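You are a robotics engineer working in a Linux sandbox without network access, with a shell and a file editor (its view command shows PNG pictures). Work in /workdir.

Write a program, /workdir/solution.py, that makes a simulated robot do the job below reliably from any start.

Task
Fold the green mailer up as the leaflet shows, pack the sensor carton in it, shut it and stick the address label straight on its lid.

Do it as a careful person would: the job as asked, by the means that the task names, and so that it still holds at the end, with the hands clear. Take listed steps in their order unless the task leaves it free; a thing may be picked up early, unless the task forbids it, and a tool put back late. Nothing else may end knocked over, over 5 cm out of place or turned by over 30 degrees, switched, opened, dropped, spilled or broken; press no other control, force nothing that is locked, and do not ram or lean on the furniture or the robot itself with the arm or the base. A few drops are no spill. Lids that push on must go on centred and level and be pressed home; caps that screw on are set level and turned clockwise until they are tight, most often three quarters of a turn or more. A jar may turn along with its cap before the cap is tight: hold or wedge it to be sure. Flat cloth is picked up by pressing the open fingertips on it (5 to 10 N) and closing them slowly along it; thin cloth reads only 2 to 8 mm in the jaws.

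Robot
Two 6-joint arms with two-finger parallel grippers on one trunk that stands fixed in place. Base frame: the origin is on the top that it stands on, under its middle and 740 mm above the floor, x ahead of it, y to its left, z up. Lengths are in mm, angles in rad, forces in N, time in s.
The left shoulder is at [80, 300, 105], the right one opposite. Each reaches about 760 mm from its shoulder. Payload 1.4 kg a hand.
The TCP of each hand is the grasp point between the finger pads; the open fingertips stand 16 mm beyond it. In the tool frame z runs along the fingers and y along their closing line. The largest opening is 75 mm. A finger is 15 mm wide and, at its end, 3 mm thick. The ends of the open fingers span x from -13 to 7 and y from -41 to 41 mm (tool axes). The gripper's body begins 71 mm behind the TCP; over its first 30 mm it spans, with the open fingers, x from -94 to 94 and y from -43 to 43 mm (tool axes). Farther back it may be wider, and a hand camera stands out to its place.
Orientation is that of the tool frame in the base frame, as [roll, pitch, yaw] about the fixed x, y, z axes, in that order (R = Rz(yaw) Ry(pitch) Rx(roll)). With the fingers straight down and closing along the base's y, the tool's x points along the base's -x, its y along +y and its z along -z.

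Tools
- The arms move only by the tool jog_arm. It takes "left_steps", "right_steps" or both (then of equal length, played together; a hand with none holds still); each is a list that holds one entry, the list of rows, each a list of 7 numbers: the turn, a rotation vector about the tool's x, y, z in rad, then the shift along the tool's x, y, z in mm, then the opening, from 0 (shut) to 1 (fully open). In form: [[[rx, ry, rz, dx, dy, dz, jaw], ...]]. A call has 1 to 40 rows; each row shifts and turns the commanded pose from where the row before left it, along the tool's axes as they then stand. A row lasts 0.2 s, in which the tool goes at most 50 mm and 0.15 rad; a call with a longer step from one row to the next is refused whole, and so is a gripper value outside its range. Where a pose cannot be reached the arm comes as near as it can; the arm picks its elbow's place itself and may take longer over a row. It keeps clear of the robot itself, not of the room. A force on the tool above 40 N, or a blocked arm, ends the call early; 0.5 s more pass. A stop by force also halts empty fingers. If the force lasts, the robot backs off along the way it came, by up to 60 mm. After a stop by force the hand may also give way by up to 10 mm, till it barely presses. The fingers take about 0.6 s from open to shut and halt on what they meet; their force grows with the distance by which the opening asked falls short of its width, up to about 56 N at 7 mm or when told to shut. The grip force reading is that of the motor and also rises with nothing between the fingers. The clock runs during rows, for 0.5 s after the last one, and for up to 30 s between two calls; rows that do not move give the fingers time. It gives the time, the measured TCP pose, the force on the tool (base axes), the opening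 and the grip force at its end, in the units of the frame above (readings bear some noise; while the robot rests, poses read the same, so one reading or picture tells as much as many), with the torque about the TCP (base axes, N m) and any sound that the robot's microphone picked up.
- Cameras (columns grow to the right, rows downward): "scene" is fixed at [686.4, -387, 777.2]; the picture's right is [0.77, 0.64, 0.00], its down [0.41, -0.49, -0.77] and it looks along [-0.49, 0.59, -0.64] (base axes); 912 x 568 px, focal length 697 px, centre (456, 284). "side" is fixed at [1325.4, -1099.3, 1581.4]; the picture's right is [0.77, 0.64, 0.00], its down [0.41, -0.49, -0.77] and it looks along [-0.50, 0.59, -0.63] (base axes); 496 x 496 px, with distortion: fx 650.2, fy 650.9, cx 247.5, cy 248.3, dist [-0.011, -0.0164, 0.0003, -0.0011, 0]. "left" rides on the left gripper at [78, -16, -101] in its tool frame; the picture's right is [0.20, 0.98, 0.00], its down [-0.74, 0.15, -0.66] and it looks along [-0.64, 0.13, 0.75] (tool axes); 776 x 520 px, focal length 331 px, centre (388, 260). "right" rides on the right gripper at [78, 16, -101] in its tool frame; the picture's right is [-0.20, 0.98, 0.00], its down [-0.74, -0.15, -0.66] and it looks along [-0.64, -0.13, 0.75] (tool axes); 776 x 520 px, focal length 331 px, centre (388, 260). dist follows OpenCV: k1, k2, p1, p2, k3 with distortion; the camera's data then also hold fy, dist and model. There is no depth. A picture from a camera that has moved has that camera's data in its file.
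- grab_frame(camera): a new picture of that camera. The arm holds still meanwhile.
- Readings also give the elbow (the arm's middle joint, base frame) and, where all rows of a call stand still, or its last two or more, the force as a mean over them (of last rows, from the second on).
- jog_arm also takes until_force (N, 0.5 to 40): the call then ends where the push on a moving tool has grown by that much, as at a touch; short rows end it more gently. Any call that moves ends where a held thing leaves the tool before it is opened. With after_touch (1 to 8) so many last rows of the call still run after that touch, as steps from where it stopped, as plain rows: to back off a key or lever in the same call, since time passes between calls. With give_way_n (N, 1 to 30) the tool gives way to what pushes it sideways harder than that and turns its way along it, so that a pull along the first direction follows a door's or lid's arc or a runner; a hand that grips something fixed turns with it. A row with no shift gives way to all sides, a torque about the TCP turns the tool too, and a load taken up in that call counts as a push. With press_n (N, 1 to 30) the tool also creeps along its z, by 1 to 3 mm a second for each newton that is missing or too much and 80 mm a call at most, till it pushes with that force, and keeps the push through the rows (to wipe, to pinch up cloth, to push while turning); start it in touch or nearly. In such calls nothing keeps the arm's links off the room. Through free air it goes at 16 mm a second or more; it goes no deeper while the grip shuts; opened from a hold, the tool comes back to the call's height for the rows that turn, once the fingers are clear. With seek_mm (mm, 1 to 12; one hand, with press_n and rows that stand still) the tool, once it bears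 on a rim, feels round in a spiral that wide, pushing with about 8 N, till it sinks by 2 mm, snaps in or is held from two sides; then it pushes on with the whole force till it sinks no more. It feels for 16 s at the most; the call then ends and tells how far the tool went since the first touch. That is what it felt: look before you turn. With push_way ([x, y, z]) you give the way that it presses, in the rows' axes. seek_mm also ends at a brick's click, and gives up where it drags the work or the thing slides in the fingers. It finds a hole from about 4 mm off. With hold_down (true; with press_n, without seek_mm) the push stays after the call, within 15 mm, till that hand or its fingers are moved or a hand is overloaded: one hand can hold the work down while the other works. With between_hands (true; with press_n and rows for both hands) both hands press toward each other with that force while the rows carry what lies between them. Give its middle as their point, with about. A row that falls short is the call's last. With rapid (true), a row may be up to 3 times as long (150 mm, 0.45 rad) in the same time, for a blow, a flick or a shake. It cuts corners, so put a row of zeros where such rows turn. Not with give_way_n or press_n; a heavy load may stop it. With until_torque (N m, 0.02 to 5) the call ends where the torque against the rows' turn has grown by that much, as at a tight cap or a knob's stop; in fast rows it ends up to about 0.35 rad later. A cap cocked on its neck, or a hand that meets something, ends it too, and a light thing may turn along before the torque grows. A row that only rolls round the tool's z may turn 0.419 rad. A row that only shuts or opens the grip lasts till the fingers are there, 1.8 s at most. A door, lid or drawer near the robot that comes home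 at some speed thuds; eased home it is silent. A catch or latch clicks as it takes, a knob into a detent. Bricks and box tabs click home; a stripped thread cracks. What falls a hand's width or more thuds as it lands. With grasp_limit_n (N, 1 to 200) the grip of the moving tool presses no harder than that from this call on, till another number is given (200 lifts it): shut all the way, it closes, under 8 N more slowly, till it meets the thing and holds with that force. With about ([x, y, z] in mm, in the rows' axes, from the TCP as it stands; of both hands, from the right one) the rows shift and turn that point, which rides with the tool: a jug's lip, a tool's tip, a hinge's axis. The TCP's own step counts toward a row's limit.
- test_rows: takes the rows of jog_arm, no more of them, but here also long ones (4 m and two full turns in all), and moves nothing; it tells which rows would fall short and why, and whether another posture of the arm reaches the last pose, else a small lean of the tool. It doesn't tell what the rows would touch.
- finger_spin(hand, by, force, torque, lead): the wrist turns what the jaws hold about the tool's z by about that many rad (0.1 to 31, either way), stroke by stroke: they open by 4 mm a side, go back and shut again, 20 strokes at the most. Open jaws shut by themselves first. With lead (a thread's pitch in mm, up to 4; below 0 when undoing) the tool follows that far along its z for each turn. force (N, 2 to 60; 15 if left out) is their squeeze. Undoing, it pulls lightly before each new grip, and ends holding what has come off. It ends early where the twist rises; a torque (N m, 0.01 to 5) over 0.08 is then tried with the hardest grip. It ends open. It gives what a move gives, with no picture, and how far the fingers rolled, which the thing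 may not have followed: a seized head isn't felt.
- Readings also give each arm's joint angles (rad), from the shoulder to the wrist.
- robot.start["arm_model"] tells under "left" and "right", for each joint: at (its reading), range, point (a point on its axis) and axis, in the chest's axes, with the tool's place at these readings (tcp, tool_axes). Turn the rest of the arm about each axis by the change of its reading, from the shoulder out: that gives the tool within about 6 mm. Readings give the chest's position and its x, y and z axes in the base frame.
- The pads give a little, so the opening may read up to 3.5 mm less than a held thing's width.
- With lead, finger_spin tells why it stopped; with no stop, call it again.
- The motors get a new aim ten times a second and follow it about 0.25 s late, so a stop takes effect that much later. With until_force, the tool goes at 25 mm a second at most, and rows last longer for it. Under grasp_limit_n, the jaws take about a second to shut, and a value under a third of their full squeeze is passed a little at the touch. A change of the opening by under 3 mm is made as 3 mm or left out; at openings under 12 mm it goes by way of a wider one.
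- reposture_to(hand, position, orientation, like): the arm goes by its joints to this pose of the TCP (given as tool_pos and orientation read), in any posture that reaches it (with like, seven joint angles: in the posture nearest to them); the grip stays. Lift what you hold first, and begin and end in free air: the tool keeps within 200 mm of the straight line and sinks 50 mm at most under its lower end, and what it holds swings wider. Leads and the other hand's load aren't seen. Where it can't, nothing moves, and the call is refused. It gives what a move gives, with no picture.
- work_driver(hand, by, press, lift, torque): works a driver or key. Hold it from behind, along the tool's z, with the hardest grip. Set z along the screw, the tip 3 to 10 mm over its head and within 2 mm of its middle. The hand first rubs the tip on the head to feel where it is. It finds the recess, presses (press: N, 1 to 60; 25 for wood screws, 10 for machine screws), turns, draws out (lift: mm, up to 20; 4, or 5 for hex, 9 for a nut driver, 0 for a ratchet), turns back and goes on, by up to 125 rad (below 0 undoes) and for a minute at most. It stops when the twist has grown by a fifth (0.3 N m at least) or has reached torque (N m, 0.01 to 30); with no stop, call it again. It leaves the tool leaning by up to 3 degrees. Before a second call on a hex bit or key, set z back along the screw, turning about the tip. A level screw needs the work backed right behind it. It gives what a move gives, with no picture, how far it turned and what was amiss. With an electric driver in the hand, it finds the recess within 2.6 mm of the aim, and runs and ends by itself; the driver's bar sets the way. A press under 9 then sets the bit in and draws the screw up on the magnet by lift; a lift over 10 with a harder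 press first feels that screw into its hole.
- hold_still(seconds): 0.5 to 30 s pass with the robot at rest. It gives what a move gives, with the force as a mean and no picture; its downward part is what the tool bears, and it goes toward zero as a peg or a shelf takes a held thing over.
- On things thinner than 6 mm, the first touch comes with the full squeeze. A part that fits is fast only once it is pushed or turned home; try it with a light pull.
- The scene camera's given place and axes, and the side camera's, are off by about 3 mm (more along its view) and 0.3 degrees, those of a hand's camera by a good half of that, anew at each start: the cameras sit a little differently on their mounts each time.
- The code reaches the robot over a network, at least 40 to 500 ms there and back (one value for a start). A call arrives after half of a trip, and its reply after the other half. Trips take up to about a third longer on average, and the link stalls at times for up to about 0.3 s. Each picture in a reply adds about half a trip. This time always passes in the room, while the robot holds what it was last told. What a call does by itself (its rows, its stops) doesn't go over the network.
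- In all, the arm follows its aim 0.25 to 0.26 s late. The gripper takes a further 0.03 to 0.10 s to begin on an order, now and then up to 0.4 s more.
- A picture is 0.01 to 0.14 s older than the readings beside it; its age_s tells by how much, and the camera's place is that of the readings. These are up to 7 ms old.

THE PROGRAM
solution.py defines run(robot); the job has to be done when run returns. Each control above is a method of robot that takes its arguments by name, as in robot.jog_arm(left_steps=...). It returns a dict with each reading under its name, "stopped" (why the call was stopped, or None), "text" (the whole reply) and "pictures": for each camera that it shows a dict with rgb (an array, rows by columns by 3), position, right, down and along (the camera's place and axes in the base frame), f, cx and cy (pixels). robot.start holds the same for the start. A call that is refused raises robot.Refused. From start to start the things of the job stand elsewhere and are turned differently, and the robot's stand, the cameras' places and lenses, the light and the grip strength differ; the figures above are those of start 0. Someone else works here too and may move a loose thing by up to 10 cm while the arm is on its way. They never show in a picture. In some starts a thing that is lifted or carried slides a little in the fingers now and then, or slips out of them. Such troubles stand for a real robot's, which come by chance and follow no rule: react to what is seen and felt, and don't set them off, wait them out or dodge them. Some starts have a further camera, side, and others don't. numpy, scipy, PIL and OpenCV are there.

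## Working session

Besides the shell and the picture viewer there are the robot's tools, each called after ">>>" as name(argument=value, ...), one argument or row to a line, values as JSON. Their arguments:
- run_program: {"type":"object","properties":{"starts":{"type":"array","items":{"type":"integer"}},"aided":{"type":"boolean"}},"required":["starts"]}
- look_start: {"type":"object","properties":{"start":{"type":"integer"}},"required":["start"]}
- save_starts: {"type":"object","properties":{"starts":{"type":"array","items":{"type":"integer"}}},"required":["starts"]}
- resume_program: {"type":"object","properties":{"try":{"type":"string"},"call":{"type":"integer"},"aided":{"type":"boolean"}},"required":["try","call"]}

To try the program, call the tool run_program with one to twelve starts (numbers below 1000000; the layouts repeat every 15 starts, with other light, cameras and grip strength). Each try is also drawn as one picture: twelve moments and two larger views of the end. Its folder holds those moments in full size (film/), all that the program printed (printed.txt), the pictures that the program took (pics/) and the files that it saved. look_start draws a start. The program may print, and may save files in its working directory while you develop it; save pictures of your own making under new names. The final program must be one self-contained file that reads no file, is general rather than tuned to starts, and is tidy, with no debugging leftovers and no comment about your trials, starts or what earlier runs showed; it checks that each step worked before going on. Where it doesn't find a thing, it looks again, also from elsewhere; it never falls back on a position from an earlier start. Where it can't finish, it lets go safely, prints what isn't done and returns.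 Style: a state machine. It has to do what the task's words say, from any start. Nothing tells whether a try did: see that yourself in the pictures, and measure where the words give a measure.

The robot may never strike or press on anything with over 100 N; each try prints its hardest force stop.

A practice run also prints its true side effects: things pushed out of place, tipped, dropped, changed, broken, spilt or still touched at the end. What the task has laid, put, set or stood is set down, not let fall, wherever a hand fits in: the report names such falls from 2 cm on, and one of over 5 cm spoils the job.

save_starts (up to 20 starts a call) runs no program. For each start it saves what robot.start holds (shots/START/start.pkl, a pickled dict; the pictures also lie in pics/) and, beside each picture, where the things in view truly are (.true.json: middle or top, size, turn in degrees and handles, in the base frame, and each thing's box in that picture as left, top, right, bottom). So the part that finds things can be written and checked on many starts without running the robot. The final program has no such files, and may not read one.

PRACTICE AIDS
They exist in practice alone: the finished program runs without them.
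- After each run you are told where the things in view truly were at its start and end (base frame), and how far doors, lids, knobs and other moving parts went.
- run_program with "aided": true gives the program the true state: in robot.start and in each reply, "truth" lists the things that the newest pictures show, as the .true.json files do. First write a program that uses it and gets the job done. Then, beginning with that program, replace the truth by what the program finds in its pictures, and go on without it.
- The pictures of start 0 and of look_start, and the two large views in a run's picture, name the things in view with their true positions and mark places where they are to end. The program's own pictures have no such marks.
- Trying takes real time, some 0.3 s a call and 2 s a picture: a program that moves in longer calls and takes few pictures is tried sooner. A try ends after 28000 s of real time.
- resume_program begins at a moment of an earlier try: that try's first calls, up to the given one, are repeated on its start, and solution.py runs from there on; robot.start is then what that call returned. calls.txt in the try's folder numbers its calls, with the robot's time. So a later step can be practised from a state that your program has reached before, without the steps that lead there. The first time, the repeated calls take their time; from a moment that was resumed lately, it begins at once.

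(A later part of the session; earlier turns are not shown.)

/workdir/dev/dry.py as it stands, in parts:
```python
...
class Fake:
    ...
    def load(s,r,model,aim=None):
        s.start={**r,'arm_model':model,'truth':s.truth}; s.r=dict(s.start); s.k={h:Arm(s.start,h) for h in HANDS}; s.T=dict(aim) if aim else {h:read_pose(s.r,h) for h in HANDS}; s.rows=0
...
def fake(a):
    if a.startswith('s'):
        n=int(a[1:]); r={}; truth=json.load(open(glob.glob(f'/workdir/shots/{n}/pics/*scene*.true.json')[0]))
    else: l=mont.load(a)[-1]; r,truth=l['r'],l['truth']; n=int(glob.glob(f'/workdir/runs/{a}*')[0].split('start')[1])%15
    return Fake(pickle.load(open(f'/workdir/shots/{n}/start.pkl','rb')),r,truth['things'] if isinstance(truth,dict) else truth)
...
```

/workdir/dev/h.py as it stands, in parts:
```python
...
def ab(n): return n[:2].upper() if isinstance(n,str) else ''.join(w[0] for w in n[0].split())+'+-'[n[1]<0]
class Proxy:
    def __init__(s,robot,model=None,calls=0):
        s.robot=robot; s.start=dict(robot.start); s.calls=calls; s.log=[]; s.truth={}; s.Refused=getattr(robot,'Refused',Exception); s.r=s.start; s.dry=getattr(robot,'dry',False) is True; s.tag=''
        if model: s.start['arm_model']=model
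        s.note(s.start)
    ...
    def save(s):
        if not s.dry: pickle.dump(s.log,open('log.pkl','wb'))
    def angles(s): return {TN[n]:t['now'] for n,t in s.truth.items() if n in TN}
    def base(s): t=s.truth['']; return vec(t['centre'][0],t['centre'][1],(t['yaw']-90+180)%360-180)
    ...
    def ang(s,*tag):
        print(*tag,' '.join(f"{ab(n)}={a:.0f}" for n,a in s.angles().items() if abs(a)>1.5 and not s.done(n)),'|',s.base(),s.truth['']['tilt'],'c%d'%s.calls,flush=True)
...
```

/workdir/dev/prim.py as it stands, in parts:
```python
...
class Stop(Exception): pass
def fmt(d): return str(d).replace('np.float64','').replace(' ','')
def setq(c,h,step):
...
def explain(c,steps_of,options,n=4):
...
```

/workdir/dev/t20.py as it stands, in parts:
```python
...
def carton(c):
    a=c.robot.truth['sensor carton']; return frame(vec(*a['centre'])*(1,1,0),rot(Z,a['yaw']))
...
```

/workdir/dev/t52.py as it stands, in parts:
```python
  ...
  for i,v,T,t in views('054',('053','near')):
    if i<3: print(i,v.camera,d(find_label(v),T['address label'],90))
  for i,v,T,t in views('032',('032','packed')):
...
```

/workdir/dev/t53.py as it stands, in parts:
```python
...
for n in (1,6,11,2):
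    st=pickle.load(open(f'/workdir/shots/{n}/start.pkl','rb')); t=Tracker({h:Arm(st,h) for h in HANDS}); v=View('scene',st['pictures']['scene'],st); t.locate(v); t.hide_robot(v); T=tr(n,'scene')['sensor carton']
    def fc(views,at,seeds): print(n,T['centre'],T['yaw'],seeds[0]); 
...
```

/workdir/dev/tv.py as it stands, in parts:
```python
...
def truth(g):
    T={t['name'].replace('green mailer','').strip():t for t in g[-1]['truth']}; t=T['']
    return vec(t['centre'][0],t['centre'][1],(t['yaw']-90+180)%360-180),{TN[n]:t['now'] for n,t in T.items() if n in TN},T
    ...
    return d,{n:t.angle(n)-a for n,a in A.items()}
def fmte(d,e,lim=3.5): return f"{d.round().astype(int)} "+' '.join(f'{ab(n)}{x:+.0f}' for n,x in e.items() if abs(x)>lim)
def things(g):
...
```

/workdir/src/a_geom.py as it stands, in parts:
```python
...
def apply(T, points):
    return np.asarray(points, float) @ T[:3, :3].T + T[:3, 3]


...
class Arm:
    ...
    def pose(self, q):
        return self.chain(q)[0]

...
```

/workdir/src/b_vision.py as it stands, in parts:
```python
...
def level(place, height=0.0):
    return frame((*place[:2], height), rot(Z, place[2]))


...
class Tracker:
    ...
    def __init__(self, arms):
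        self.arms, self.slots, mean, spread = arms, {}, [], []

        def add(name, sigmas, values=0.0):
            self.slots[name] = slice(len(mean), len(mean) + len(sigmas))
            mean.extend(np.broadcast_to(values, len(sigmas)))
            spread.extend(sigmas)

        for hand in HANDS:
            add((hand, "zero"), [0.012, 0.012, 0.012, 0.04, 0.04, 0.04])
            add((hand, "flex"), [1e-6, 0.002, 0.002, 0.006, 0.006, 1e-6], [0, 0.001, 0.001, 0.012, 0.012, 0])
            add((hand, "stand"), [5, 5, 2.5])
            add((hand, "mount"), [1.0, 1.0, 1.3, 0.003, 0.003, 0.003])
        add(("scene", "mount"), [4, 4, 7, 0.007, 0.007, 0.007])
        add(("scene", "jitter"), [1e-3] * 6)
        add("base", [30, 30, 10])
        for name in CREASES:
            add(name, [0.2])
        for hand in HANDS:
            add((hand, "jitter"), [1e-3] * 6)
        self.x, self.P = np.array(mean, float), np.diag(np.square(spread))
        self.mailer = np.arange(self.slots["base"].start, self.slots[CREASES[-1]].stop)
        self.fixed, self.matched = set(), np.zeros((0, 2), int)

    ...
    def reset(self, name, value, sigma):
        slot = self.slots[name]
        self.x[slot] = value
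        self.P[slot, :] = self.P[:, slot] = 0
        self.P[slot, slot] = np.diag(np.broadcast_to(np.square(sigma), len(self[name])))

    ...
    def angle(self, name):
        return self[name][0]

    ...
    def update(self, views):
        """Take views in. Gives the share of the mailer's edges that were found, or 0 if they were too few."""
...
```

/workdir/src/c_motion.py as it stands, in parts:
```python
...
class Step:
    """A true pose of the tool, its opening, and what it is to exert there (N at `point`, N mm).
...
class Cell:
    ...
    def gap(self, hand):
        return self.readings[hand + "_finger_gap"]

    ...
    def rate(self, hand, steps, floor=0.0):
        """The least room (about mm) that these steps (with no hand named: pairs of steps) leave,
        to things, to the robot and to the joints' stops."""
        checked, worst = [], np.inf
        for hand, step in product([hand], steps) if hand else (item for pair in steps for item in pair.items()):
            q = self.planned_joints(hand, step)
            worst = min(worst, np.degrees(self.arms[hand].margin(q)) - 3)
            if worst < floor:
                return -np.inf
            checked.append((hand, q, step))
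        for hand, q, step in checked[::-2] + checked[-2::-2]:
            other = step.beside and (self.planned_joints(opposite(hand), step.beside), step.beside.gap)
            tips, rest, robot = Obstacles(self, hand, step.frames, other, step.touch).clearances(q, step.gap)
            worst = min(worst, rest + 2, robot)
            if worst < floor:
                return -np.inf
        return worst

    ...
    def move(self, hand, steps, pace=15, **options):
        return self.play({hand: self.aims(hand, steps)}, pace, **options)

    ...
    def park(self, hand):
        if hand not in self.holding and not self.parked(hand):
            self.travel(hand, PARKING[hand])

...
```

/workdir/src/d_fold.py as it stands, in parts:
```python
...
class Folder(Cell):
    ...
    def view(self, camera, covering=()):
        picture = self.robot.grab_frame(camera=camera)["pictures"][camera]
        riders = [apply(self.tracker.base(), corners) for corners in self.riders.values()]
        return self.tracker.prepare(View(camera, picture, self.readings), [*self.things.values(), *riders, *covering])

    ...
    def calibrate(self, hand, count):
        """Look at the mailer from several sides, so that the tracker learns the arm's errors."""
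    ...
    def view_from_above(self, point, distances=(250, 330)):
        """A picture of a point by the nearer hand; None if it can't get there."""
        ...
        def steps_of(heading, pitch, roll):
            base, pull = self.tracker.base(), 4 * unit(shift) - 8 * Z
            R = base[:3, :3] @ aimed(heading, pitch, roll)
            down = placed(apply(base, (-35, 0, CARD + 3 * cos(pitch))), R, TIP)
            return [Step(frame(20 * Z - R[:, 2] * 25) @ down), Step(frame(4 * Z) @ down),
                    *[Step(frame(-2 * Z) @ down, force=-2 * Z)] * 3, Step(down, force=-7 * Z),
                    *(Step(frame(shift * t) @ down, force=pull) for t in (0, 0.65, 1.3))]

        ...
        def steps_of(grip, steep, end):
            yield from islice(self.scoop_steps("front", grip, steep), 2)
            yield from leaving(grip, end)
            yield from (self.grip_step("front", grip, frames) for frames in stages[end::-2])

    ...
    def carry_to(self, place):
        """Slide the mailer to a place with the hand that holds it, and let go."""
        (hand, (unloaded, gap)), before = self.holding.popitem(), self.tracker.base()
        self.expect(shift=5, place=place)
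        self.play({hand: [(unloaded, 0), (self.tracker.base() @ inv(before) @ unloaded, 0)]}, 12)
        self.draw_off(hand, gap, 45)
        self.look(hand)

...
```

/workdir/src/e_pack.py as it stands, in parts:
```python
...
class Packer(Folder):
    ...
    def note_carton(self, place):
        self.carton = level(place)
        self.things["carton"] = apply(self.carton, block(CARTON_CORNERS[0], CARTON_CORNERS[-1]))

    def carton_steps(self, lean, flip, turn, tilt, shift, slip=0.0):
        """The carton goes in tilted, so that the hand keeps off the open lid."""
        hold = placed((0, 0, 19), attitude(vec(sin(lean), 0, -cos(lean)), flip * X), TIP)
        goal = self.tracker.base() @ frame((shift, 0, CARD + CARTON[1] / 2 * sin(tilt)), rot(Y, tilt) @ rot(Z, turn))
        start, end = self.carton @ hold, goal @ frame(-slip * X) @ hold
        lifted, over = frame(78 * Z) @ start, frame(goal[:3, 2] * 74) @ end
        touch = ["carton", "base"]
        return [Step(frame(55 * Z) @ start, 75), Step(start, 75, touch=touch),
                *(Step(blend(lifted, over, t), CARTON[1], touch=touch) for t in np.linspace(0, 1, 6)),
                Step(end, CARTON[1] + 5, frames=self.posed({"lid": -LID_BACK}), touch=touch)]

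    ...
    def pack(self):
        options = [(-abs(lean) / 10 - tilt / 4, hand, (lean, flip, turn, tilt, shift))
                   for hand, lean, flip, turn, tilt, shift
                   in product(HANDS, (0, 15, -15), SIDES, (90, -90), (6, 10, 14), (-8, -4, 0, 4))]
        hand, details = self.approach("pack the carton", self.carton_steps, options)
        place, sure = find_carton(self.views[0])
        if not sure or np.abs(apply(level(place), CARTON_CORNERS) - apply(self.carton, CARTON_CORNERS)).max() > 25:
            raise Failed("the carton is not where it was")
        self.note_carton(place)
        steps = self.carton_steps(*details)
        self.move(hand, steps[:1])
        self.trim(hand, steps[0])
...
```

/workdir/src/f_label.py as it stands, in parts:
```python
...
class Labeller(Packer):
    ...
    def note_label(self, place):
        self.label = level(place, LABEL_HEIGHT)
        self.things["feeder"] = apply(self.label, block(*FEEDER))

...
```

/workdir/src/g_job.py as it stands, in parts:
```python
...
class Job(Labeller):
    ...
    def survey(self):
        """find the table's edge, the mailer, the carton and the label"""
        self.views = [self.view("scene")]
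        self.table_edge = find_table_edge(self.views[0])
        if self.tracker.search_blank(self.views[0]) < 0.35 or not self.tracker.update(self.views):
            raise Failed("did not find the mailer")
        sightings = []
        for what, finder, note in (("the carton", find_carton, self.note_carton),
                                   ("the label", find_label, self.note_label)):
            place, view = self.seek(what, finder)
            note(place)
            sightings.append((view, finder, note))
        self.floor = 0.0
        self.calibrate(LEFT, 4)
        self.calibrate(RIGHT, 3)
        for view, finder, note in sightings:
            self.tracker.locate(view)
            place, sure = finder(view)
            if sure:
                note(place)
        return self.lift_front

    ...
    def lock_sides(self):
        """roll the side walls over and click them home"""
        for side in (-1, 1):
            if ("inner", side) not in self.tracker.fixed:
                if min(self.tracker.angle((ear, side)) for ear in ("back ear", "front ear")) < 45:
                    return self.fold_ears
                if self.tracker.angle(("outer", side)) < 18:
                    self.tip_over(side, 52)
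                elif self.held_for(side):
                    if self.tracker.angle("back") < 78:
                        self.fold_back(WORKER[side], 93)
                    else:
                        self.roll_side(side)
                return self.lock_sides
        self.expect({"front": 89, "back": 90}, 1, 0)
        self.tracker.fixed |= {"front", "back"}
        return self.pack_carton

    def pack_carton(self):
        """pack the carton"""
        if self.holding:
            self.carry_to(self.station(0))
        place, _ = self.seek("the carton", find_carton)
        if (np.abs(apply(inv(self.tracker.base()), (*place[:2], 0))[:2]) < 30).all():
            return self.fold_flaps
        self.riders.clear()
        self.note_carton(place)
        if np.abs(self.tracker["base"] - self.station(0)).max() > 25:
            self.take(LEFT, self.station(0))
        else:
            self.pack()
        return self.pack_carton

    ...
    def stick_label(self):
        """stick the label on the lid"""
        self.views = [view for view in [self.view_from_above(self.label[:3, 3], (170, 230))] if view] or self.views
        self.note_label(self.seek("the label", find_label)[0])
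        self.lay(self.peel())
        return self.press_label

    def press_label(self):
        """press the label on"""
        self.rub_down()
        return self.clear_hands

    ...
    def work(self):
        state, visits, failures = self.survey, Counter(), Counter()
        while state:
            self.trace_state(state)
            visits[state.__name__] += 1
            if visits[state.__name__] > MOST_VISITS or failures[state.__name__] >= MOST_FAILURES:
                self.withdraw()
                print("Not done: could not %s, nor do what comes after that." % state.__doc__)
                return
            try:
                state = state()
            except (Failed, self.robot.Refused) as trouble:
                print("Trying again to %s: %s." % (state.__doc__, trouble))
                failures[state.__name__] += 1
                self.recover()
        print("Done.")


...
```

```bash
cd /workdir; df -h . | tail -1; du -sh runs; ls runs/054*/ runs/054*/pics | head -30; cat runs/054*/calls.txt | tail -5 | cut -c1-200; cat solution.py
```

```text
/dev/vda        252G  3.5G   78G   5% /
2.0G	runs
runs/054_start1/:
calls.txt
ck_laid.pkl
ck_off.pkl
ck_over.pkl
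film
film.png
log.pkl
pics
printed.txt
solution.py

runs/054_start1/pics:
456_scene.json
456_scene.png
460_left.json
460_left.png
463_left.json
463_left.png
465_left.json
465_left.png
467_left.json
467_left.png
469_left.json
469_left.png
470_scene.json
470_scene.png
475_left.json
475_left.png
476_scene.json
434 1050.4 s grab_frame
435 1052.6 s jog_arm
436 1053.1 s grab_frame
437 1053.7 s grab_frame
438 1054.3 s grab_frame
import sys; sys.path.insert(0,'/workdir/dev')
import exp
def run(robot): exp.run(robot)
```

```bash
cd /workdir/dev; cp dj.py old_dj.txt; cat > dj.py <<'E'
from h import *
import d_fold,e_pack,f_label,g_job,traceback,copy,builtins
from g_job import *
class Prox(Proxy):
    def __getattr__(s,n):
        f=Proxy.__getattr__(s,n)
        def g(**a):
            r=f(**a)
            if n=='grab_frame': s.log[-1]['pic']={k:v for k,v in s.log[-1]['pic'].items() if k!='rgb'}
            return r
        return g
def rel(p,name):
    t=p.truth.get(name)
    if not t: return ''
    b=p.base(); return f"{name.split()[1]} {apply(inv(level(b)),t['centre'])} yaw {(t['yaw']-b[2]+180)%360-180:.0f} tilt {t['tilt']} z {t.get('foot_top_z')}"
class Dev:
    resume=None; stop=None
    def trace(s,tag,h=None,d=None):
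        if d is not None: tag+=' '+''.join(str(d).replace('np.float64','').replace('array','').replace('np.','').replace('.,',',').split())[:70]
        if h: T=inv(s.tracker.base())@s.pose(h); print(f"  {tag} {h[0]} {apply(T,TIP)} F{vec(*s.readings[h+'_contact_force']).round()} gap {s.gap(h):.1f}/{s.readings[h+'_gripper_force']:.0f}",end=' ')
        else: print(' ',tag,end=' ')
        if s.robot.dry or not s.robot.truth: print()
        else: s.robot.ang()
    def trace_state(s,state):
        p=s.robot; name=state.__name__
        if s.resume: return
        print(f"== {name} call {p.calls} t {s.readings['t']:.0f} cpu {time.process_time():.0f}",*([rel(p,'sensor carton')] if name in('pack_carton','fold_flaps','clear_hands') and p.truth else []),*([rel(p,'address label')] if name in('press_label','clear_hands') and p.truth else []),flush=True)
        if not p.dry:
            d={k:v for k,v in s.__dict__.items() if k not in('robot','readings','arms','views','cks','stop','resume')}
            s.cks[p.calls]=pickle.dumps(dict(d=d,state=name,model=p.start['arm_model'],truth=p.truth,r={k:v for k,v in s.readings.items() if k!='pictures'}))
        if name==s.stop: raise Stop()
    def survey(s):
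        """find the table's edge, the mailer, the carton and the label"""
        if s.resume: name,s.resume=s.resume,None; return getattr(s,name)
        r=super().survey(); T=s.robot.truth
        if T and not s.robot.dry: print('  edge',s.table_edge,'carton err',s.carton[:2,3]-T['sensor carton']['centre'][:2],'label err',s.label[:2,3]-T['address label']['centre'][:2] if 'address label' in T else '?')
        return r
    def seek(s,what,finder):
        k=len(s.robot.log); place,v=super().seek(what,finder); t=s.robot.truth.get({'the carton':'sensor carton','the label':'address label'}[what])
        print('  found',what,v.camera,'pics',k,len(s.robot.log),place,'true',t and (t['centre'],t['yaw'])); return place,v
    def look(s,*hands,**kw):
        p=s.robot; k=len(p.log); before=pickle.dumps((s.tracker.x,s.tracker.P,s.tracker.fixed,{**s.things},{**s.riders},kw)); t0=time.process_time()
        try: super().look(*hands,**kw)
        finally:
            p.log[k]['before']=before; p.log[k]['n']=len(hands)+1; m=s.tracker.matched; out=''
            if p.truth:
                e={n:s.tracker.angle(n)-a for n,a in p.angles().items() if not(n in s.tracker.fixed and n[0] in('top','inner'))}; d=s.tracker['base']-p.base(); d[2]=(d[2]+180)%360-180
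                out=' '.join([f'err {d}',*[f'{ab(n)}{x:+.0f}' for n,x in e.items() if abs(x)>2.5],*[f'[{ab(n)}={s.tracker.angle(n):.0f}]' for n in CREASES if n not in e and n not in s.tracker.fixed and abs(s.tracker.angle(n))>2.5]])+(' BAD' if np.abs(d).max()>7 or max(map(abs,e.values()),default=0)>9 else '')
            else: out=f"{s.tracker['base']} "+' '.join(f'{ab(n)}={s.tracker.angle(n):.0f}' for n in CREASES if n not in s.tracker.fixed and abs(s.tracker.angle(n))>2.5)
            print('   look',k,''.join(c[0] for c in hands),f'{m[:,1].sum()}/{len(m)} {time.process_time()-t0:.0f}s',out,flush=True)
    def choose(s,what,steps_of,options):
        try: return super().choose(what,steps_of,options)
        except Failed:
            import prim; prim.explain(s,steps_of,options); raise
class Stop(Exception): pass
class J(Dev,Job): pass
def checkpoints(run): return {k:pickle.loads(v) for k,v in pickle.load(open(glob.glob(f'/workdir/runs/{run}*/cks.pkl')[0],'rb')).items()}
def restore(robot,run,call,cls):
    k=checkpoints(run)[call]
    if getattr(robot,'dry',0) is True: robot.load(k['r'],k['model'],k['d']['aim'])
    p=Prox(robot,k['model'],call); p.truth={**k['truth'],**({} if p.dry else p.truth)}; p.start={**k['r'],**p.start}; p.r=p.start
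    c=cls(p); c.__dict__.update(k['d']); c.tracker.arms=c.arms; c.resume=k['state']; return c
def main(robot,resume=None,stop=None,cls=J,go=None):
    c=restore(robot,*resume,cls) if resume else cls(Prox(robot)); c.cks={}; c.stop=stop; out=sys.stdout
    if not c.robot.dry: sys.stdout=open('trace.txt','w',buffering=1)
    try: go(c) if go else c.work()
    except Stop: pass
    except Exception: traceback.print_exc(file=sys.stdout)
    finally:
        sys.stdout=out; c.robot.save()
        if not c.robot.dry: pickle.dump(c.cks,open('cks.pkl','wb')); print(*[l for l in open('trace.txt') if l.startswith(('Done','Not done','Trying','Traceback'))][-4:])
E
cat > dd.py <<'E'
"""dry run of the whole job: python3 dd.py starts..."""
from dj import *
import dry
EDGE={2:344,11:354}
class Dry(J):
    def view(s,*a): return None
    def look(s,*a,**k): s.views=[None,None]
    def survey(s):
        if s.resume: return super().survey()
        p=s.robot; s.table_edge=s.edge; s.tracker.reset('base',p.base(),1); T=s.T
        s.cplace=vec(*T['sensor carton']['centre'][:2],T['sensor carton']['yaw']); s.lplace=vec(*T['address label']['centre'][:2],T['address label']['yaw']-90)
        for pl in (s.cplace,s.lplace): s.view_from_above(pl*(1,1,0)); print('  view',s.pose(LEFT)[:3,3],s.pose(RIGHT)[:3,3])
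        s.note_carton(s.cplace); s.note_label(s.lplace); s.floor=0; s.calibrate(LEFT,4); s.calibrate(RIGHT,3); return s.lift_front
    def seek(s,what,f): return (s.tracker['base'] if 'carton' in s.riders else s.cplace) if 'carton' in what else s.lplace,None
    def pack(s):
        e_pack.find_carton=lambda v:(s.cplace,True); e_pack.fit_carton=lambda *a:(np.zeros(3),True); super().pack()
    def carry(s,hand,steps,pace): s.move(hand,[Step(t.pose) for t in steps],pace)
    def label_amiss(s,lean): return np.zeros(3)
    def set_gap(s,hand,gap,**o):
        r=super().set_gap(hand,gap,**o); s.readings=dict(s.readings,text='click click'); return r
    def aims(s,hand,steps): return super().aims(hand,[Step(t.pose,t.gap) for t in steps])
    def choose(s,what,steps_of,options):
        h,d=super().choose(what,steps_of,options); print(f'   room {s.rate(h,steps_of(*d),-99):.0f} {what}'); return h,d
def things(n):
    T={}
    for f in glob.glob(f'/workdir/shots/{n}/pics/*.true.json'):
        t=json.load(open(f)); T.update({k['name']:k for k in (t['things'] if isinstance(t,dict) else t)})
    return T
if __name__=='__main__':
    for n in map(int,sys.argv[1:]):
        Dry.edge=EDGE.get(n,398); Dry.T={'address label':dict(centre=[110,565,75],yaw=90),'sensor carton':dict(centre=[120,-90,16],yaw=90),**things(n)}; f=dry.fake(f's{n}'); t0=time.time(); print('START',n); main(f,cls=Dry); print('robot s',f.rows*.2,'cpu',round(time.time()-t0))
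E
cat > exp.py <<'E'
from dj import *
def run(robot): main(robot,stop='lift_front')
E
python3 dd.py 8 2>&1 | cut -c1-170
```

```text
START 8
== survey call 0 t 0 cpu 1
  view [164.9 524.9 180. ] [ 140.7 -144.2  132.2]
  view [115.  535.9 145.3] [ 164.8 -525.   180. ]
== lift_front call 14 t 0 cpu 5
   room 5 slide the blank
  slide the blank (90,70,0) l [-35.   -8.5  47.6] F[ 0. -0.  1.] gap 2.4/0 
  slid l [122.8  25.1   4.1] F[ 0. -0.  1.] gap 2.4/0 
== lift_front call 19 t 0 cpu 6
   room 8 lift the front wall
  lift the front wall (0,38,-1) l [83.1  0.1 36.4] F[ 0. -0.  1.] gap 75.0/0 
  pressed l [83.1  0.1 -5.1] F[ 0. -0.  1.] gap 75.0/0 
  pinched l [79.2  0.1 -4.3] F[ 0. -0.  1.] gap 2.4/0 
  swung l [67.8  0.1 20.8] F[ 0. -0.  1.] gap 2.4/0 
== lift_front call 27 t 0 cpu 7
== turn_round call 27 t 0 cpu 7
   room 8 drag the mailer
  drag the mailer (((92.5,-55),10,1),(77.4),13) l [ 96.2 -55.   44.3] F[ 0. -0.  1.] gap 42.0/0 
  around l [ 88.7 -55.   11.1] F[ 0. -0.  1.] gap 42.0/0 
  gripped l [ 64.3 -55.   36.6] F[ 0. -0.  1.] gap 2.4/0 
  dragged 13 of 13 l [ -41.8 -102.7   37.5] F[ 0. -0.  1.] gap 2.4/0 
== turn_round call 33 t 0 cpu 10
== stand_front call 33 t 0 cpu 10
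   room 1 fold the front wall
  fold the front wall (((86.5,30),30,-1),(45.760000000000005)) r [105.2  30.1  51.6] F[ 0.  0. -0.] gap 17.0/0 
  around r [77.3 30.1 23. ] F[ 0.  0. -0.] gap 17.0/0 
  gripped r [77.3 30.1 23. ] F[ 0.  0. -0.] gap 2.4/0 
  over r [32.9 30.1 19.9] F[ 0.  0. -0.] gap 2.4/0 
== stand_front call 41 t 0 cpu 11
== stand_back call 41 t 0 cpu 11
   room 11 take the mailer
  take the mailer (((97.5,-38),-44,1),) l [ 62.4 -38.   71.1] F[ 0. -0.  1.] gap 17.0/0 
  around l [ 60.  -38.   42.2] F[ 0. -0.  1.] gap 17.0/0 
  gripped l [ 60.  -38.   42.2] F[ 0. -0.  1.] gap 2.4/0 
  holds l [ 96.2 -82.1  -4.1] F[ 0. -0.  1.] gap 2.4/0 
== stand_back call 47 t 0 cpu 12
   room 18 raise the back wall
  raise the back wall (((-180,103),0,1),25,15) r [-180.   134.6   11.5] F[ 0.  0. -0.] gap 28.4/0 
  around r [-180.   102.3   -3.6] F[ 0.  0. -0.] gap 28.4/0 
  gripped r [-180.   100.6   12.4] F[ 0.  0. -0.] gap 2.4/0 
  up r [-69.7 102.2 124.6] F[ 0.  0. -0.] gap 2.4/0 
== stand_back call 57 t 0 cpu 13
   room 3 fold the back wall
  fold the back wall (((-180,103),15,1),(4.5),-12) r [-130.4  138.6  100.4] F[ 0.  0. -0.] gap 17.0/0 
  around r [-132.6  103.    98.7] F[ 0.  0. -0.] gap 17.0/0 
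  gripped r [-132.6  103.    98.7] F[ 0.  0. -0.] gap 2.4/0 
  plumb r [-74.2 103.  123.5] F[ 0.  0. -0.] gap 2.4/0 
  alone r [-74.2 103.  123.5] F[ 0.  0. -0.] gap 2.4/0 
  over r [ 36.9 102.6  81.3] F[ 0.  0. -0.] gap 2.4/0 
  returned r [-61.3 103.  124.5] F[ 0.  0. -0.] gap 2.4/0 
== stand_back call 73 t 0 cpu 14
== fold_ears call 73 t 0 cpu 14
   room 11 take the mailer
  take the mailer (((97.5,-38),-44,1),) l [ 65.1 -38.   70.9] F[ 0. -0.  1.] gap 17.0/0 
  around l [ 61.5 -38.   42.1] F[ 0. -0.  1.] gap 17.0/0 
  gripped l [ 61.5 -38.   42.1] F[ 0. -0.  1.] gap 2.4/0 
  holds l [ 96.2 -82.1  -4.1] F[ 0. -0.  1.] gap 2.4/0 
== fold_ears call 79 t 0 cpu 15
   room 5 fold an ear
  fold an ear (148,(([0,25,50,68,72,82.]),([51,44,49,50,48,42.]),([-48,-73,-108,-133 r [-89.9 138.4  39.7] F[ 0.  0. -0.] gap 2.4/0 
  swept r [-30.7  52.6  17.8] F[ 0.  0. -0.] gap 2.4/0 
  trimmed r [-30.7  52.6  17.8] F[ 0.  0. -0.] gap 2.4/0 
== fold_ears call 85 t 0 cpu 16
   room 4 fold an ear
  fold an ear (148,([[-20,-20,-20,-20,-20,-20.],[65,65,65,65,65,65.],[180,180,180,18 r [ 89.9 127.6  46.5] F[ 0.  0. -0.] gap 2.4/0 
  swept r [24.3 55.9 16. ] F[ 0.  0. -0.] gap 2.4/0 
  trimmed r [24.3 55.9 16. ] F[ 0.  0. -0.] gap 2.4/0 
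== fold_ears call 91 t 0 cpu 17
   room 9 take the mailer
  take the mailer (((97.5,38),44,-1),) r [65.  38.1 70.9] F[ 0.  0. -0.] gap 17.0/0 
  around r [61.5 38.1 42.1] F[ 0.  0. -0.] gap 17.0/0 
  gripped r [61.5 38.1 42.1] F[ 0.  0. -0.] gap 2.4/0 
  holds r [96.2 82.2 -4.1] F[ 0.  0. -0.] gap 2.4/0 
== fold_ears call 100 t 0 cpu 18
   room 5 fold an ear
  fold an ear (148,(([0,25,50,68,72,82.]),([51,44,49,50,48,42.]),([-48,-73,-108,-133 l [ -89.9 -138.3   39.7] F[ 0. -0.  1.] gap 2.4/0 
  swept l [-30.6 -52.6  17.8] F[ 0. -0.  1.] gap 2.4/0 
  trimmed l [-30.6 -52.6  17.8] F[ 0. -0.  1.] gap 2.4/0 
== fold_ears call 106 t 0 cpu 19
   room 3 fold an ear
  fold an ear (148,([[-5,-5,-5,-5,-5,-5.],[50,50,50,50,50,50.],[180,180,180,180,180, l [  78.7 -142.7   41.8] F[ 0. -0.  1.] gap 2.4/0 
  swept l [ 28.9 -52.9  15.9] F[ 0. -0.  1.] gap 2.4/0 
  trimmed l [ 28.9 -52.9  15.9] F[ 0. -0.  1.] gap 2.4/0 
== fold_ears call 112 t 0 cpu 20
== lock_sides call 112 t 0 cpu 20
   room 17 tip the mailer
  tip the mailer (((88.5,-55),0,1),) l [ 65.  -55.1  71. ] F[ 0. -0.  1.] gap 17.0/0 
  around l [ 60.4 -55.1  33.3] F[ 0. -0.  1.] gap 17.0/0 
  gripped l [ 60.4 -55.1  33.3] F[ 0. -0.  1.] gap 2.4/0 
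  tipped l [ 57.6 -94.1  46.5] F[ 0. -0.  1.] gap 2.4/0 
  down l [ 57.6 -55.1  33.5] F[ 0. -0.  1.] gap 2.4/0 
== lock_sides call 123 t 0 cpu 21
   room 11 take the mailer
  take the mailer (((97.5,38),44,-1),) r [62.6 38.1 71.1] F[ 0.  0. -0.] gap 17.0/0 
  around r [60.1 38.1 42.2] F[ 0.  0. -0.] gap 17.0/0 
  gripped r [60.1 38.1 42.2] F[ 0.  0. -0.] gap 2.4/0 
  holds r [96.2 82.2 -4.1] F[ 0.  0. -0.] gap 2.4/0 
== lock_sides call 129 t 0 cpu 23
   room 8 roll up a side
  roll up a side ((17,20,28,-1),35) l [  17.  -225.6   27.6] F[ 0. -0.  1.] gap 14.0/0 
  rolled l [ 17.1 -80.6  29.5] F[ 0. -0.  1.] gap 26.0/0 
  shut l [ 17.1 -80.6  29.5] F[ 0. -0.  1.] gap 2.4/0 
== lock_sides call 137 t 0 cpu 24
   room 15 tip the mailer
  tip the mailer (((88.5,55),-10,-1),) r [65.  55.1 71. ] F[ 0.  0. -0.] gap 17.0/0 
  around r [60.4 55.1 33.3] F[ 0.  0. -0.] gap 17.0/0 
  gripped r [60.4 55.1 33.3] F[ 0.  0. -0.] gap 2.4/0 
  tipped r [57.7 94.2 46.5] F[ 0.  0. -0.] gap 2.4/0 
  down r [57.6 55.1 33.5] F[ 0.  0. -0.] gap 2.4/0 
== lock_sides call 148 t 0 cpu 25
   room 5 take the mailer
  take the mailer (((97.5,-38),-44,1),) l [ 62.6 -38.1  71.1] F[ 0. -0.  1.] gap 17.0/0 
  around l [ 60.1 -38.1  42.2] F[ 0. -0.  1.] gap 17.0/0 
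  gripped l [ 60.1 -38.1  42.2] F[ 0. -0.  1.] gap 2.4/0 
  holds l [ 96.2 -82.1  -4.1] F[ 0. -0.  1.] gap 2.4/0 
== lock_sides call 155 t 0 cpu 27
   room 8 roll up a side
  roll up a side ((17,20,28,1),35) r [ 17.  225.7  27.6] F[ 0.  0. -0.] gap 14.0/0 
  rolled r [17.  80.7 29.5] F[ 0.  0. -0.] gap 26.0/0 
  shut r [17.  80.7 29.5] F[ 0.  0. -0.] gap 2.4/0 
== lock_sides call 163 t 0 cpu 28
== pack_carton call 163 t 0 cpu 28 carton [ -16.9 -340.8   16. ] yaw 98 tilt 0 z [0.0, 32.0]
     l (-15,1,-90,10,-8) . . . . . . . 6:rail/TU -1:rail/LI
     l (-15,1,-90,10,-4) . . . . . . . 9:rail/LI -1:rootB/FR
     l (-15,1,-90,6,0) . . . . . . . 3:rail/LI -1:rail/LI
     l (-15,1,-90,6,4) . . . . . . . 6:rail/LI -3:rootB/FR
Trying again to pack the carton: found no room to pack the carton.
== pack_carton call 172 t 0 cpu 42 carton [ -16.9 -340.8   16. ] yaw 98 tilt 0 z [0.0, 32.0]
     l (-15,1,-90,10,-8) . . . . . . . 6:rail/TU -1:rail/LI
     l (-15,1,-90,10,-4) . . . . . . . 9:rail/LI -1:rootB/FR
     l (-15,1,-90,6,0) . . . . . . . 3:rail/LI -1:rail/LI
     l (-15,1,-90,6,4) . . . . . . . 6:rail/LI -3:rootB/FR
Trying again to pack the carton: found no room to pack the carton.
== pack_carton call 176 t 0 cpu 53 carton [ -16.9 -340.8   16. ] yaw 98 tilt 0 z [0.0, 32.0]
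     l (-15,1,-90,10,-8) . . . . . . . 6:rail/TU -1:rail/LI
     l (-15,1,-90,10,-4) . . . . . . . 9:rail/LI -1:rootB/FR
     l (-15,1,-90,6,0) . . . . . . . 3:rail/LI -1:rail/LI
     l (-15,1,-90,6,4) . . . . . . . 6:rail/LI -3:rootB/FR
Trying again to pack the carton: found no room to pack the carton.
== pack_carton call 180 t 0 cpu 65 carton [ -16.9 -340.8   16. ] yaw 98 tilt 0 z [0.0, 32.0]
     l (-15,1,-90,10,-8) . . . . . . . 6:rail/TU -1:rail/LI
     l (-15,1,-90,10,-4) . . . . . . . 9:rail/LI -1:rootB/FR
     l (-15,1,-90,6,0) . . . . . . . 3:rail/LI -1:rail/LI
     l (-15,1,-90,6,4) . . . . . . . 6:rail/LI -3:rootB/FR
Trying again to pack the carton: found no room to pack the carton.
== pack_carton call 184 t 0 cpu 77 carton [ -16.9 -340.8   16. ] yaw 98 tilt 0 z [0.0, 32.0]
Not done: could not pack the carton, nor do what comes after that.
robot s 537.2 cpu 89
```

```bash
cd /workdir/dev; sed -i 's/frames=self.posed({"lid": -LID_BACK}), touch=touch)\]/frames=self.posed({"lid": -14}), touch=touch)]/; s/(6, 10, 14), (-8, -4, 0, 4))\]/(5, 8, 11), (-8, -4, 0, 4))]/; s/options = \[(-abs(lean) \/ 10 - tilt \/ 4, hand/options = [(-abs(lean) \/ 10 - abs(tilt - 9) \/ 2, hand/' ../src/e_pack.py; cat > dds.sh <<'E'
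#!/bin/bash
# compact dry runs
for n in "$@"; do echo $n; done | xargs -P2 -I{} sh -c 'python3 dd.py {} > /tmp/dd_{}.txt 2>&1'
for n in "$@"; do python3 - $n <<'P'
import sys,re
o=[]
for l in open(f'/tmp/dd_{sys.argv[1]}.txt'):
    m=re.match(r'\s+room (\S+) (\w+) \w+ (\w+)',l)
    if m: o.append(f'{m[2][:4]}{m[3][:1].upper()}{m[1]}')
    elif l.startswith(('Trying','Not','Done','robot','Trace','  DRY')) or 'Error' in l: o.append('<'+l.strip()[-60:]+'>')
print(sys.argv[1],*o[:48])
P
done
E
chmod +x dds.sh; ./dds.sh 8 2 11 1
```

```text
8 slidB5 liftF8 dragM8 foldF1 takeM11 raisB18 foldB3 takeM11 foldE5 foldE4 takeM9 foldE5 foldE3 tipM17 takeM11 rollA8 tipM15 takeM5 rollA8 packC0 creaW0 foldT6 presL17 takeL10 pinL10 presL14 <Done.> <robot s 614.4000000000001 cpu 43>
2 slidB13 liftF12 dragM15 foldF4 takeM4 raisB14 foldB3 takeM7 foldE4 foldE3 takeM8 foldE5 foldE3 tipM9 takeM7 rollA8 tipM15 takeM4 rollA9 packC1 <ain to pack the carton: found no free way for the right arm.> packC1 creaW1 foldT6 presL18 takeL11 pinL11 presL12 <Done.> <robot s 626.2 cpu 80>
11 slidB8 liftF11 dragM12 foldF4 takeM6 raisB11 foldB2 takeM7 foldE4 foldE3 takeM8 foldE5 foldE3 tipM12 takeM7 rollA8 tipM16 takeM4 rollA8 packC1 <gain to pack the carton: found no free way for the left arm.> packC1 creaW1 foldT6 presL18 takeL11 pinL11 presL12 <Done.> <robot s 620.0 cpu 66>
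1 slidB7 liftF8 dragM14 foldF1 takeM11 raisB18 foldB3 takeM11 foldE5 foldE4 takeM9 foldE5 foldE3 tipM17 takeM11 rollA8 tipM15 takeM5 rollA8 packC0 creaW0 foldT6 presL17 takeL10 pinL10 presL14 <Done.> <robot s 612.0 cpu 43>
```

```bash
cd /workdir/dev; sed -i 's/            worst = min(worst, rest + 2, robot)/            worst = min(worst, max(rest + 2, (rest + 8) \/ 6), robot)/' ../src/c_motion.py; tail -12 prim.py; grep -B6 -A8 "no free way" /tmp/dd_2.txt | cut -c1-150;  grep -B3 -A4 "no free way" /tmp/dd_11.txt | cut -c1-150; python3 - <<'E'
s=open('dd.py').read()
s=s.replace("print(f'   room {s.rate(h,steps_of(*d),-99):.0f} {what}'); return h,d","""r=s.rate(h,steps_of(*d),-99); print(f'   room {r:.0f} {what}')
        if r<4:
            import prim; prim.explain(s,steps_of,[(0,h,d)])
        return h,d""")
open('dd.py','w').write(s)
E
python3 dd.py 8 | grep -A1 "room [0-3] " | cut -c1-250
```

```text
            for on,op in zip(PN,c.arms[o].hand_parts(oth[1] if oth else c.gap(o))): res.append((part.distance(apply(inv(tool)@To,op.cloud))/2.5-2,pn+'/o.'+on))
    return min(res)
def explain(c,steps_of,options,n=4):
    out=[]
    for b,h,d in options:
        st=list(steps_of(*d))
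        if h is None:
            print('   ',d,line(c,st)); continue
        out.append((min(c.rate(h,[s],-40) for s in st),h,d,st))
    for r,h,d,st in sorted(out,key=lambda o:-o[0])[:n]: print('    ',h[0],''.join(fmt(d).split())[:40],' '.join('%.0f:%s'%w if w[0]<12 else '.' for w in (why(c,h,s) for s in st)))

def line(c,st,h=None): return ' '.join('%.0f:%s'%w if w[0]<12 else '.' for w in (why(c,h,s) if h else min((lambda w:(w[0],k[0]+'.'+w[1]))(why(c,k,s[k])) for k in HANDS) for s in st))
  roll up a side ((17,0,28,1),35) r [ 17.1 224.7  29.9] F[1. 1. 1.] gap 14.0/0 
  rolled r [17.  80.6 29.4] F[1. 1. 1.] gap 26.0/0 
  shut r [17.  80.6 29.4] F[1. 1. 1.] gap 2.4/0 
== lock_sides call 160 t 0 cpu 26
== pack_carton call 160 t 0 cpu 26 carton [  28.7 -420.7   16. ] yaw 111 tilt 0 z [0.0, 32.0]
   room 1 pack the carton
Trying again to pack the carton: found no free way for the right arm.
== pack_carton call 171 t 0 cpu 52 carton [  28.7 -420.7   16. ] yaw 111 tilt 0 z [0.0, 32.0]
   room 1 pack the carton
  pack the carton (-15,1,-90,8,-4) l [208.1  83.9  74. ] F[-1.  0. -1.] gap 75.0/0 
  gripped l [208.1  83.9  19. ] F[-1.  0. -1.] gap 2.4/0 
  over (([0,0,0.]),True) l [ 9.1 -0.1 99. ] F[-1.  0. -1.] gap 2.4/0 
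  down l [-1.2 -0.1 25.7] F[-1.  0. -1.] gap 2.4/0 
== pack_carton call 181 t 0 cpu 56 carton [  28.7 -420.7   16. ] yaw 111 tilt 0 z [0.0, 32.0]
== fold_flaps call 181 t 0 cpu 56 carton [  28.7 -420.7   16. ] yaw 111 tilt 0 z [0.0, 32.0]
== lock_sides call 163 t 0 cpu 25
== pack_carton call 163 t 0 cpu 25 carton [-220.7 -290.2   16. ] yaw 58 tilt 0 z [0.0, 32.0]
   room 1 pack the carton
Trying again to pack the carton: found no free way for the left arm.
== pack_carton call 173 t 0 cpu 45 carton [-220.7 -290.2   16. ] yaw 58 tilt 0 z [0.0, 32.0]
   room 1 pack the carton
  pack the carton (15,-1,-90,8,-4) r [186.   47.1  74. ] F[ 1.  0. -0.] gap 75.0/0 
  gripped r [186.   47.1  19. ] F[ 1.  0. -0.] gap 2.4/0 
   room 1 fold the front wall
     r (((86.5,30),40,-1),(45.760000000000005)) 12:j2 9:j2 12:rail/fe+ -0:rail/table
--
   room 3 fold the back wall
     r (((-180,103),15,1),(4.5),-12) 9:j4 10:j4 . 3:j2
--
   room 3 fold an ear
     l (148,array([[-5.,-5.,-5.,-5.,-5.,-5.],[5 . . . . . 11:rootA/be- 3:rootB/FR
--
   room 1 pack the carton
     l (-15,1,-90,8,-4) . . . . . . . 4:rail/TU 0:rootB/FR
--
   room 1 crease the wings
    (28,) . . . . . . . . 0:r.rail/TU . . . . . . . . . . . . . .
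```

```bash
cd /workdir/dev; python3 - <<'E'
s=open('../src/d_fold.py').read()
a='''        (hand, (unloaded, gap)), before = self.holding.popitem(), self.tracker.base()
'''
assert a in s
s=s.replace(a,'''        for hand in HANDS:
            self.park(hand)
'''+a)
open('../src/d_fold.py','w').write(s)
E
./dds.sh 2 11; cat > exp.py <<'E'
from dj import *
def run(robot): main(robot)
E
```

```text
2 slidB13 liftF12 dragM15 foldF4 takeM4 raisB14 foldB3 takeM7 foldE4 foldE3 takeM8 foldE5 foldE3 tipM9 takeM7 rollA8 tipM15 takeM1 rollA9 packC1 creaW1 foldT6 presL18 takeL11 pinL11 presL12 <Done.> <robot s 579.4 cpu 46>
11 slidB8 liftF11 dragM12 foldF4 takeM6 raisB11 foldB2 takeM7 foldE4 foldE3 takeM8 foldE5 foldE3 tipM12 takeM7 rollA8 tipM16 takeM1 rollA8 packC1 creaW1 foldT6 presL18 takeL11 pinL11 presL12 <Done.> <robot s 602.8000000000001 cpu 41>
```

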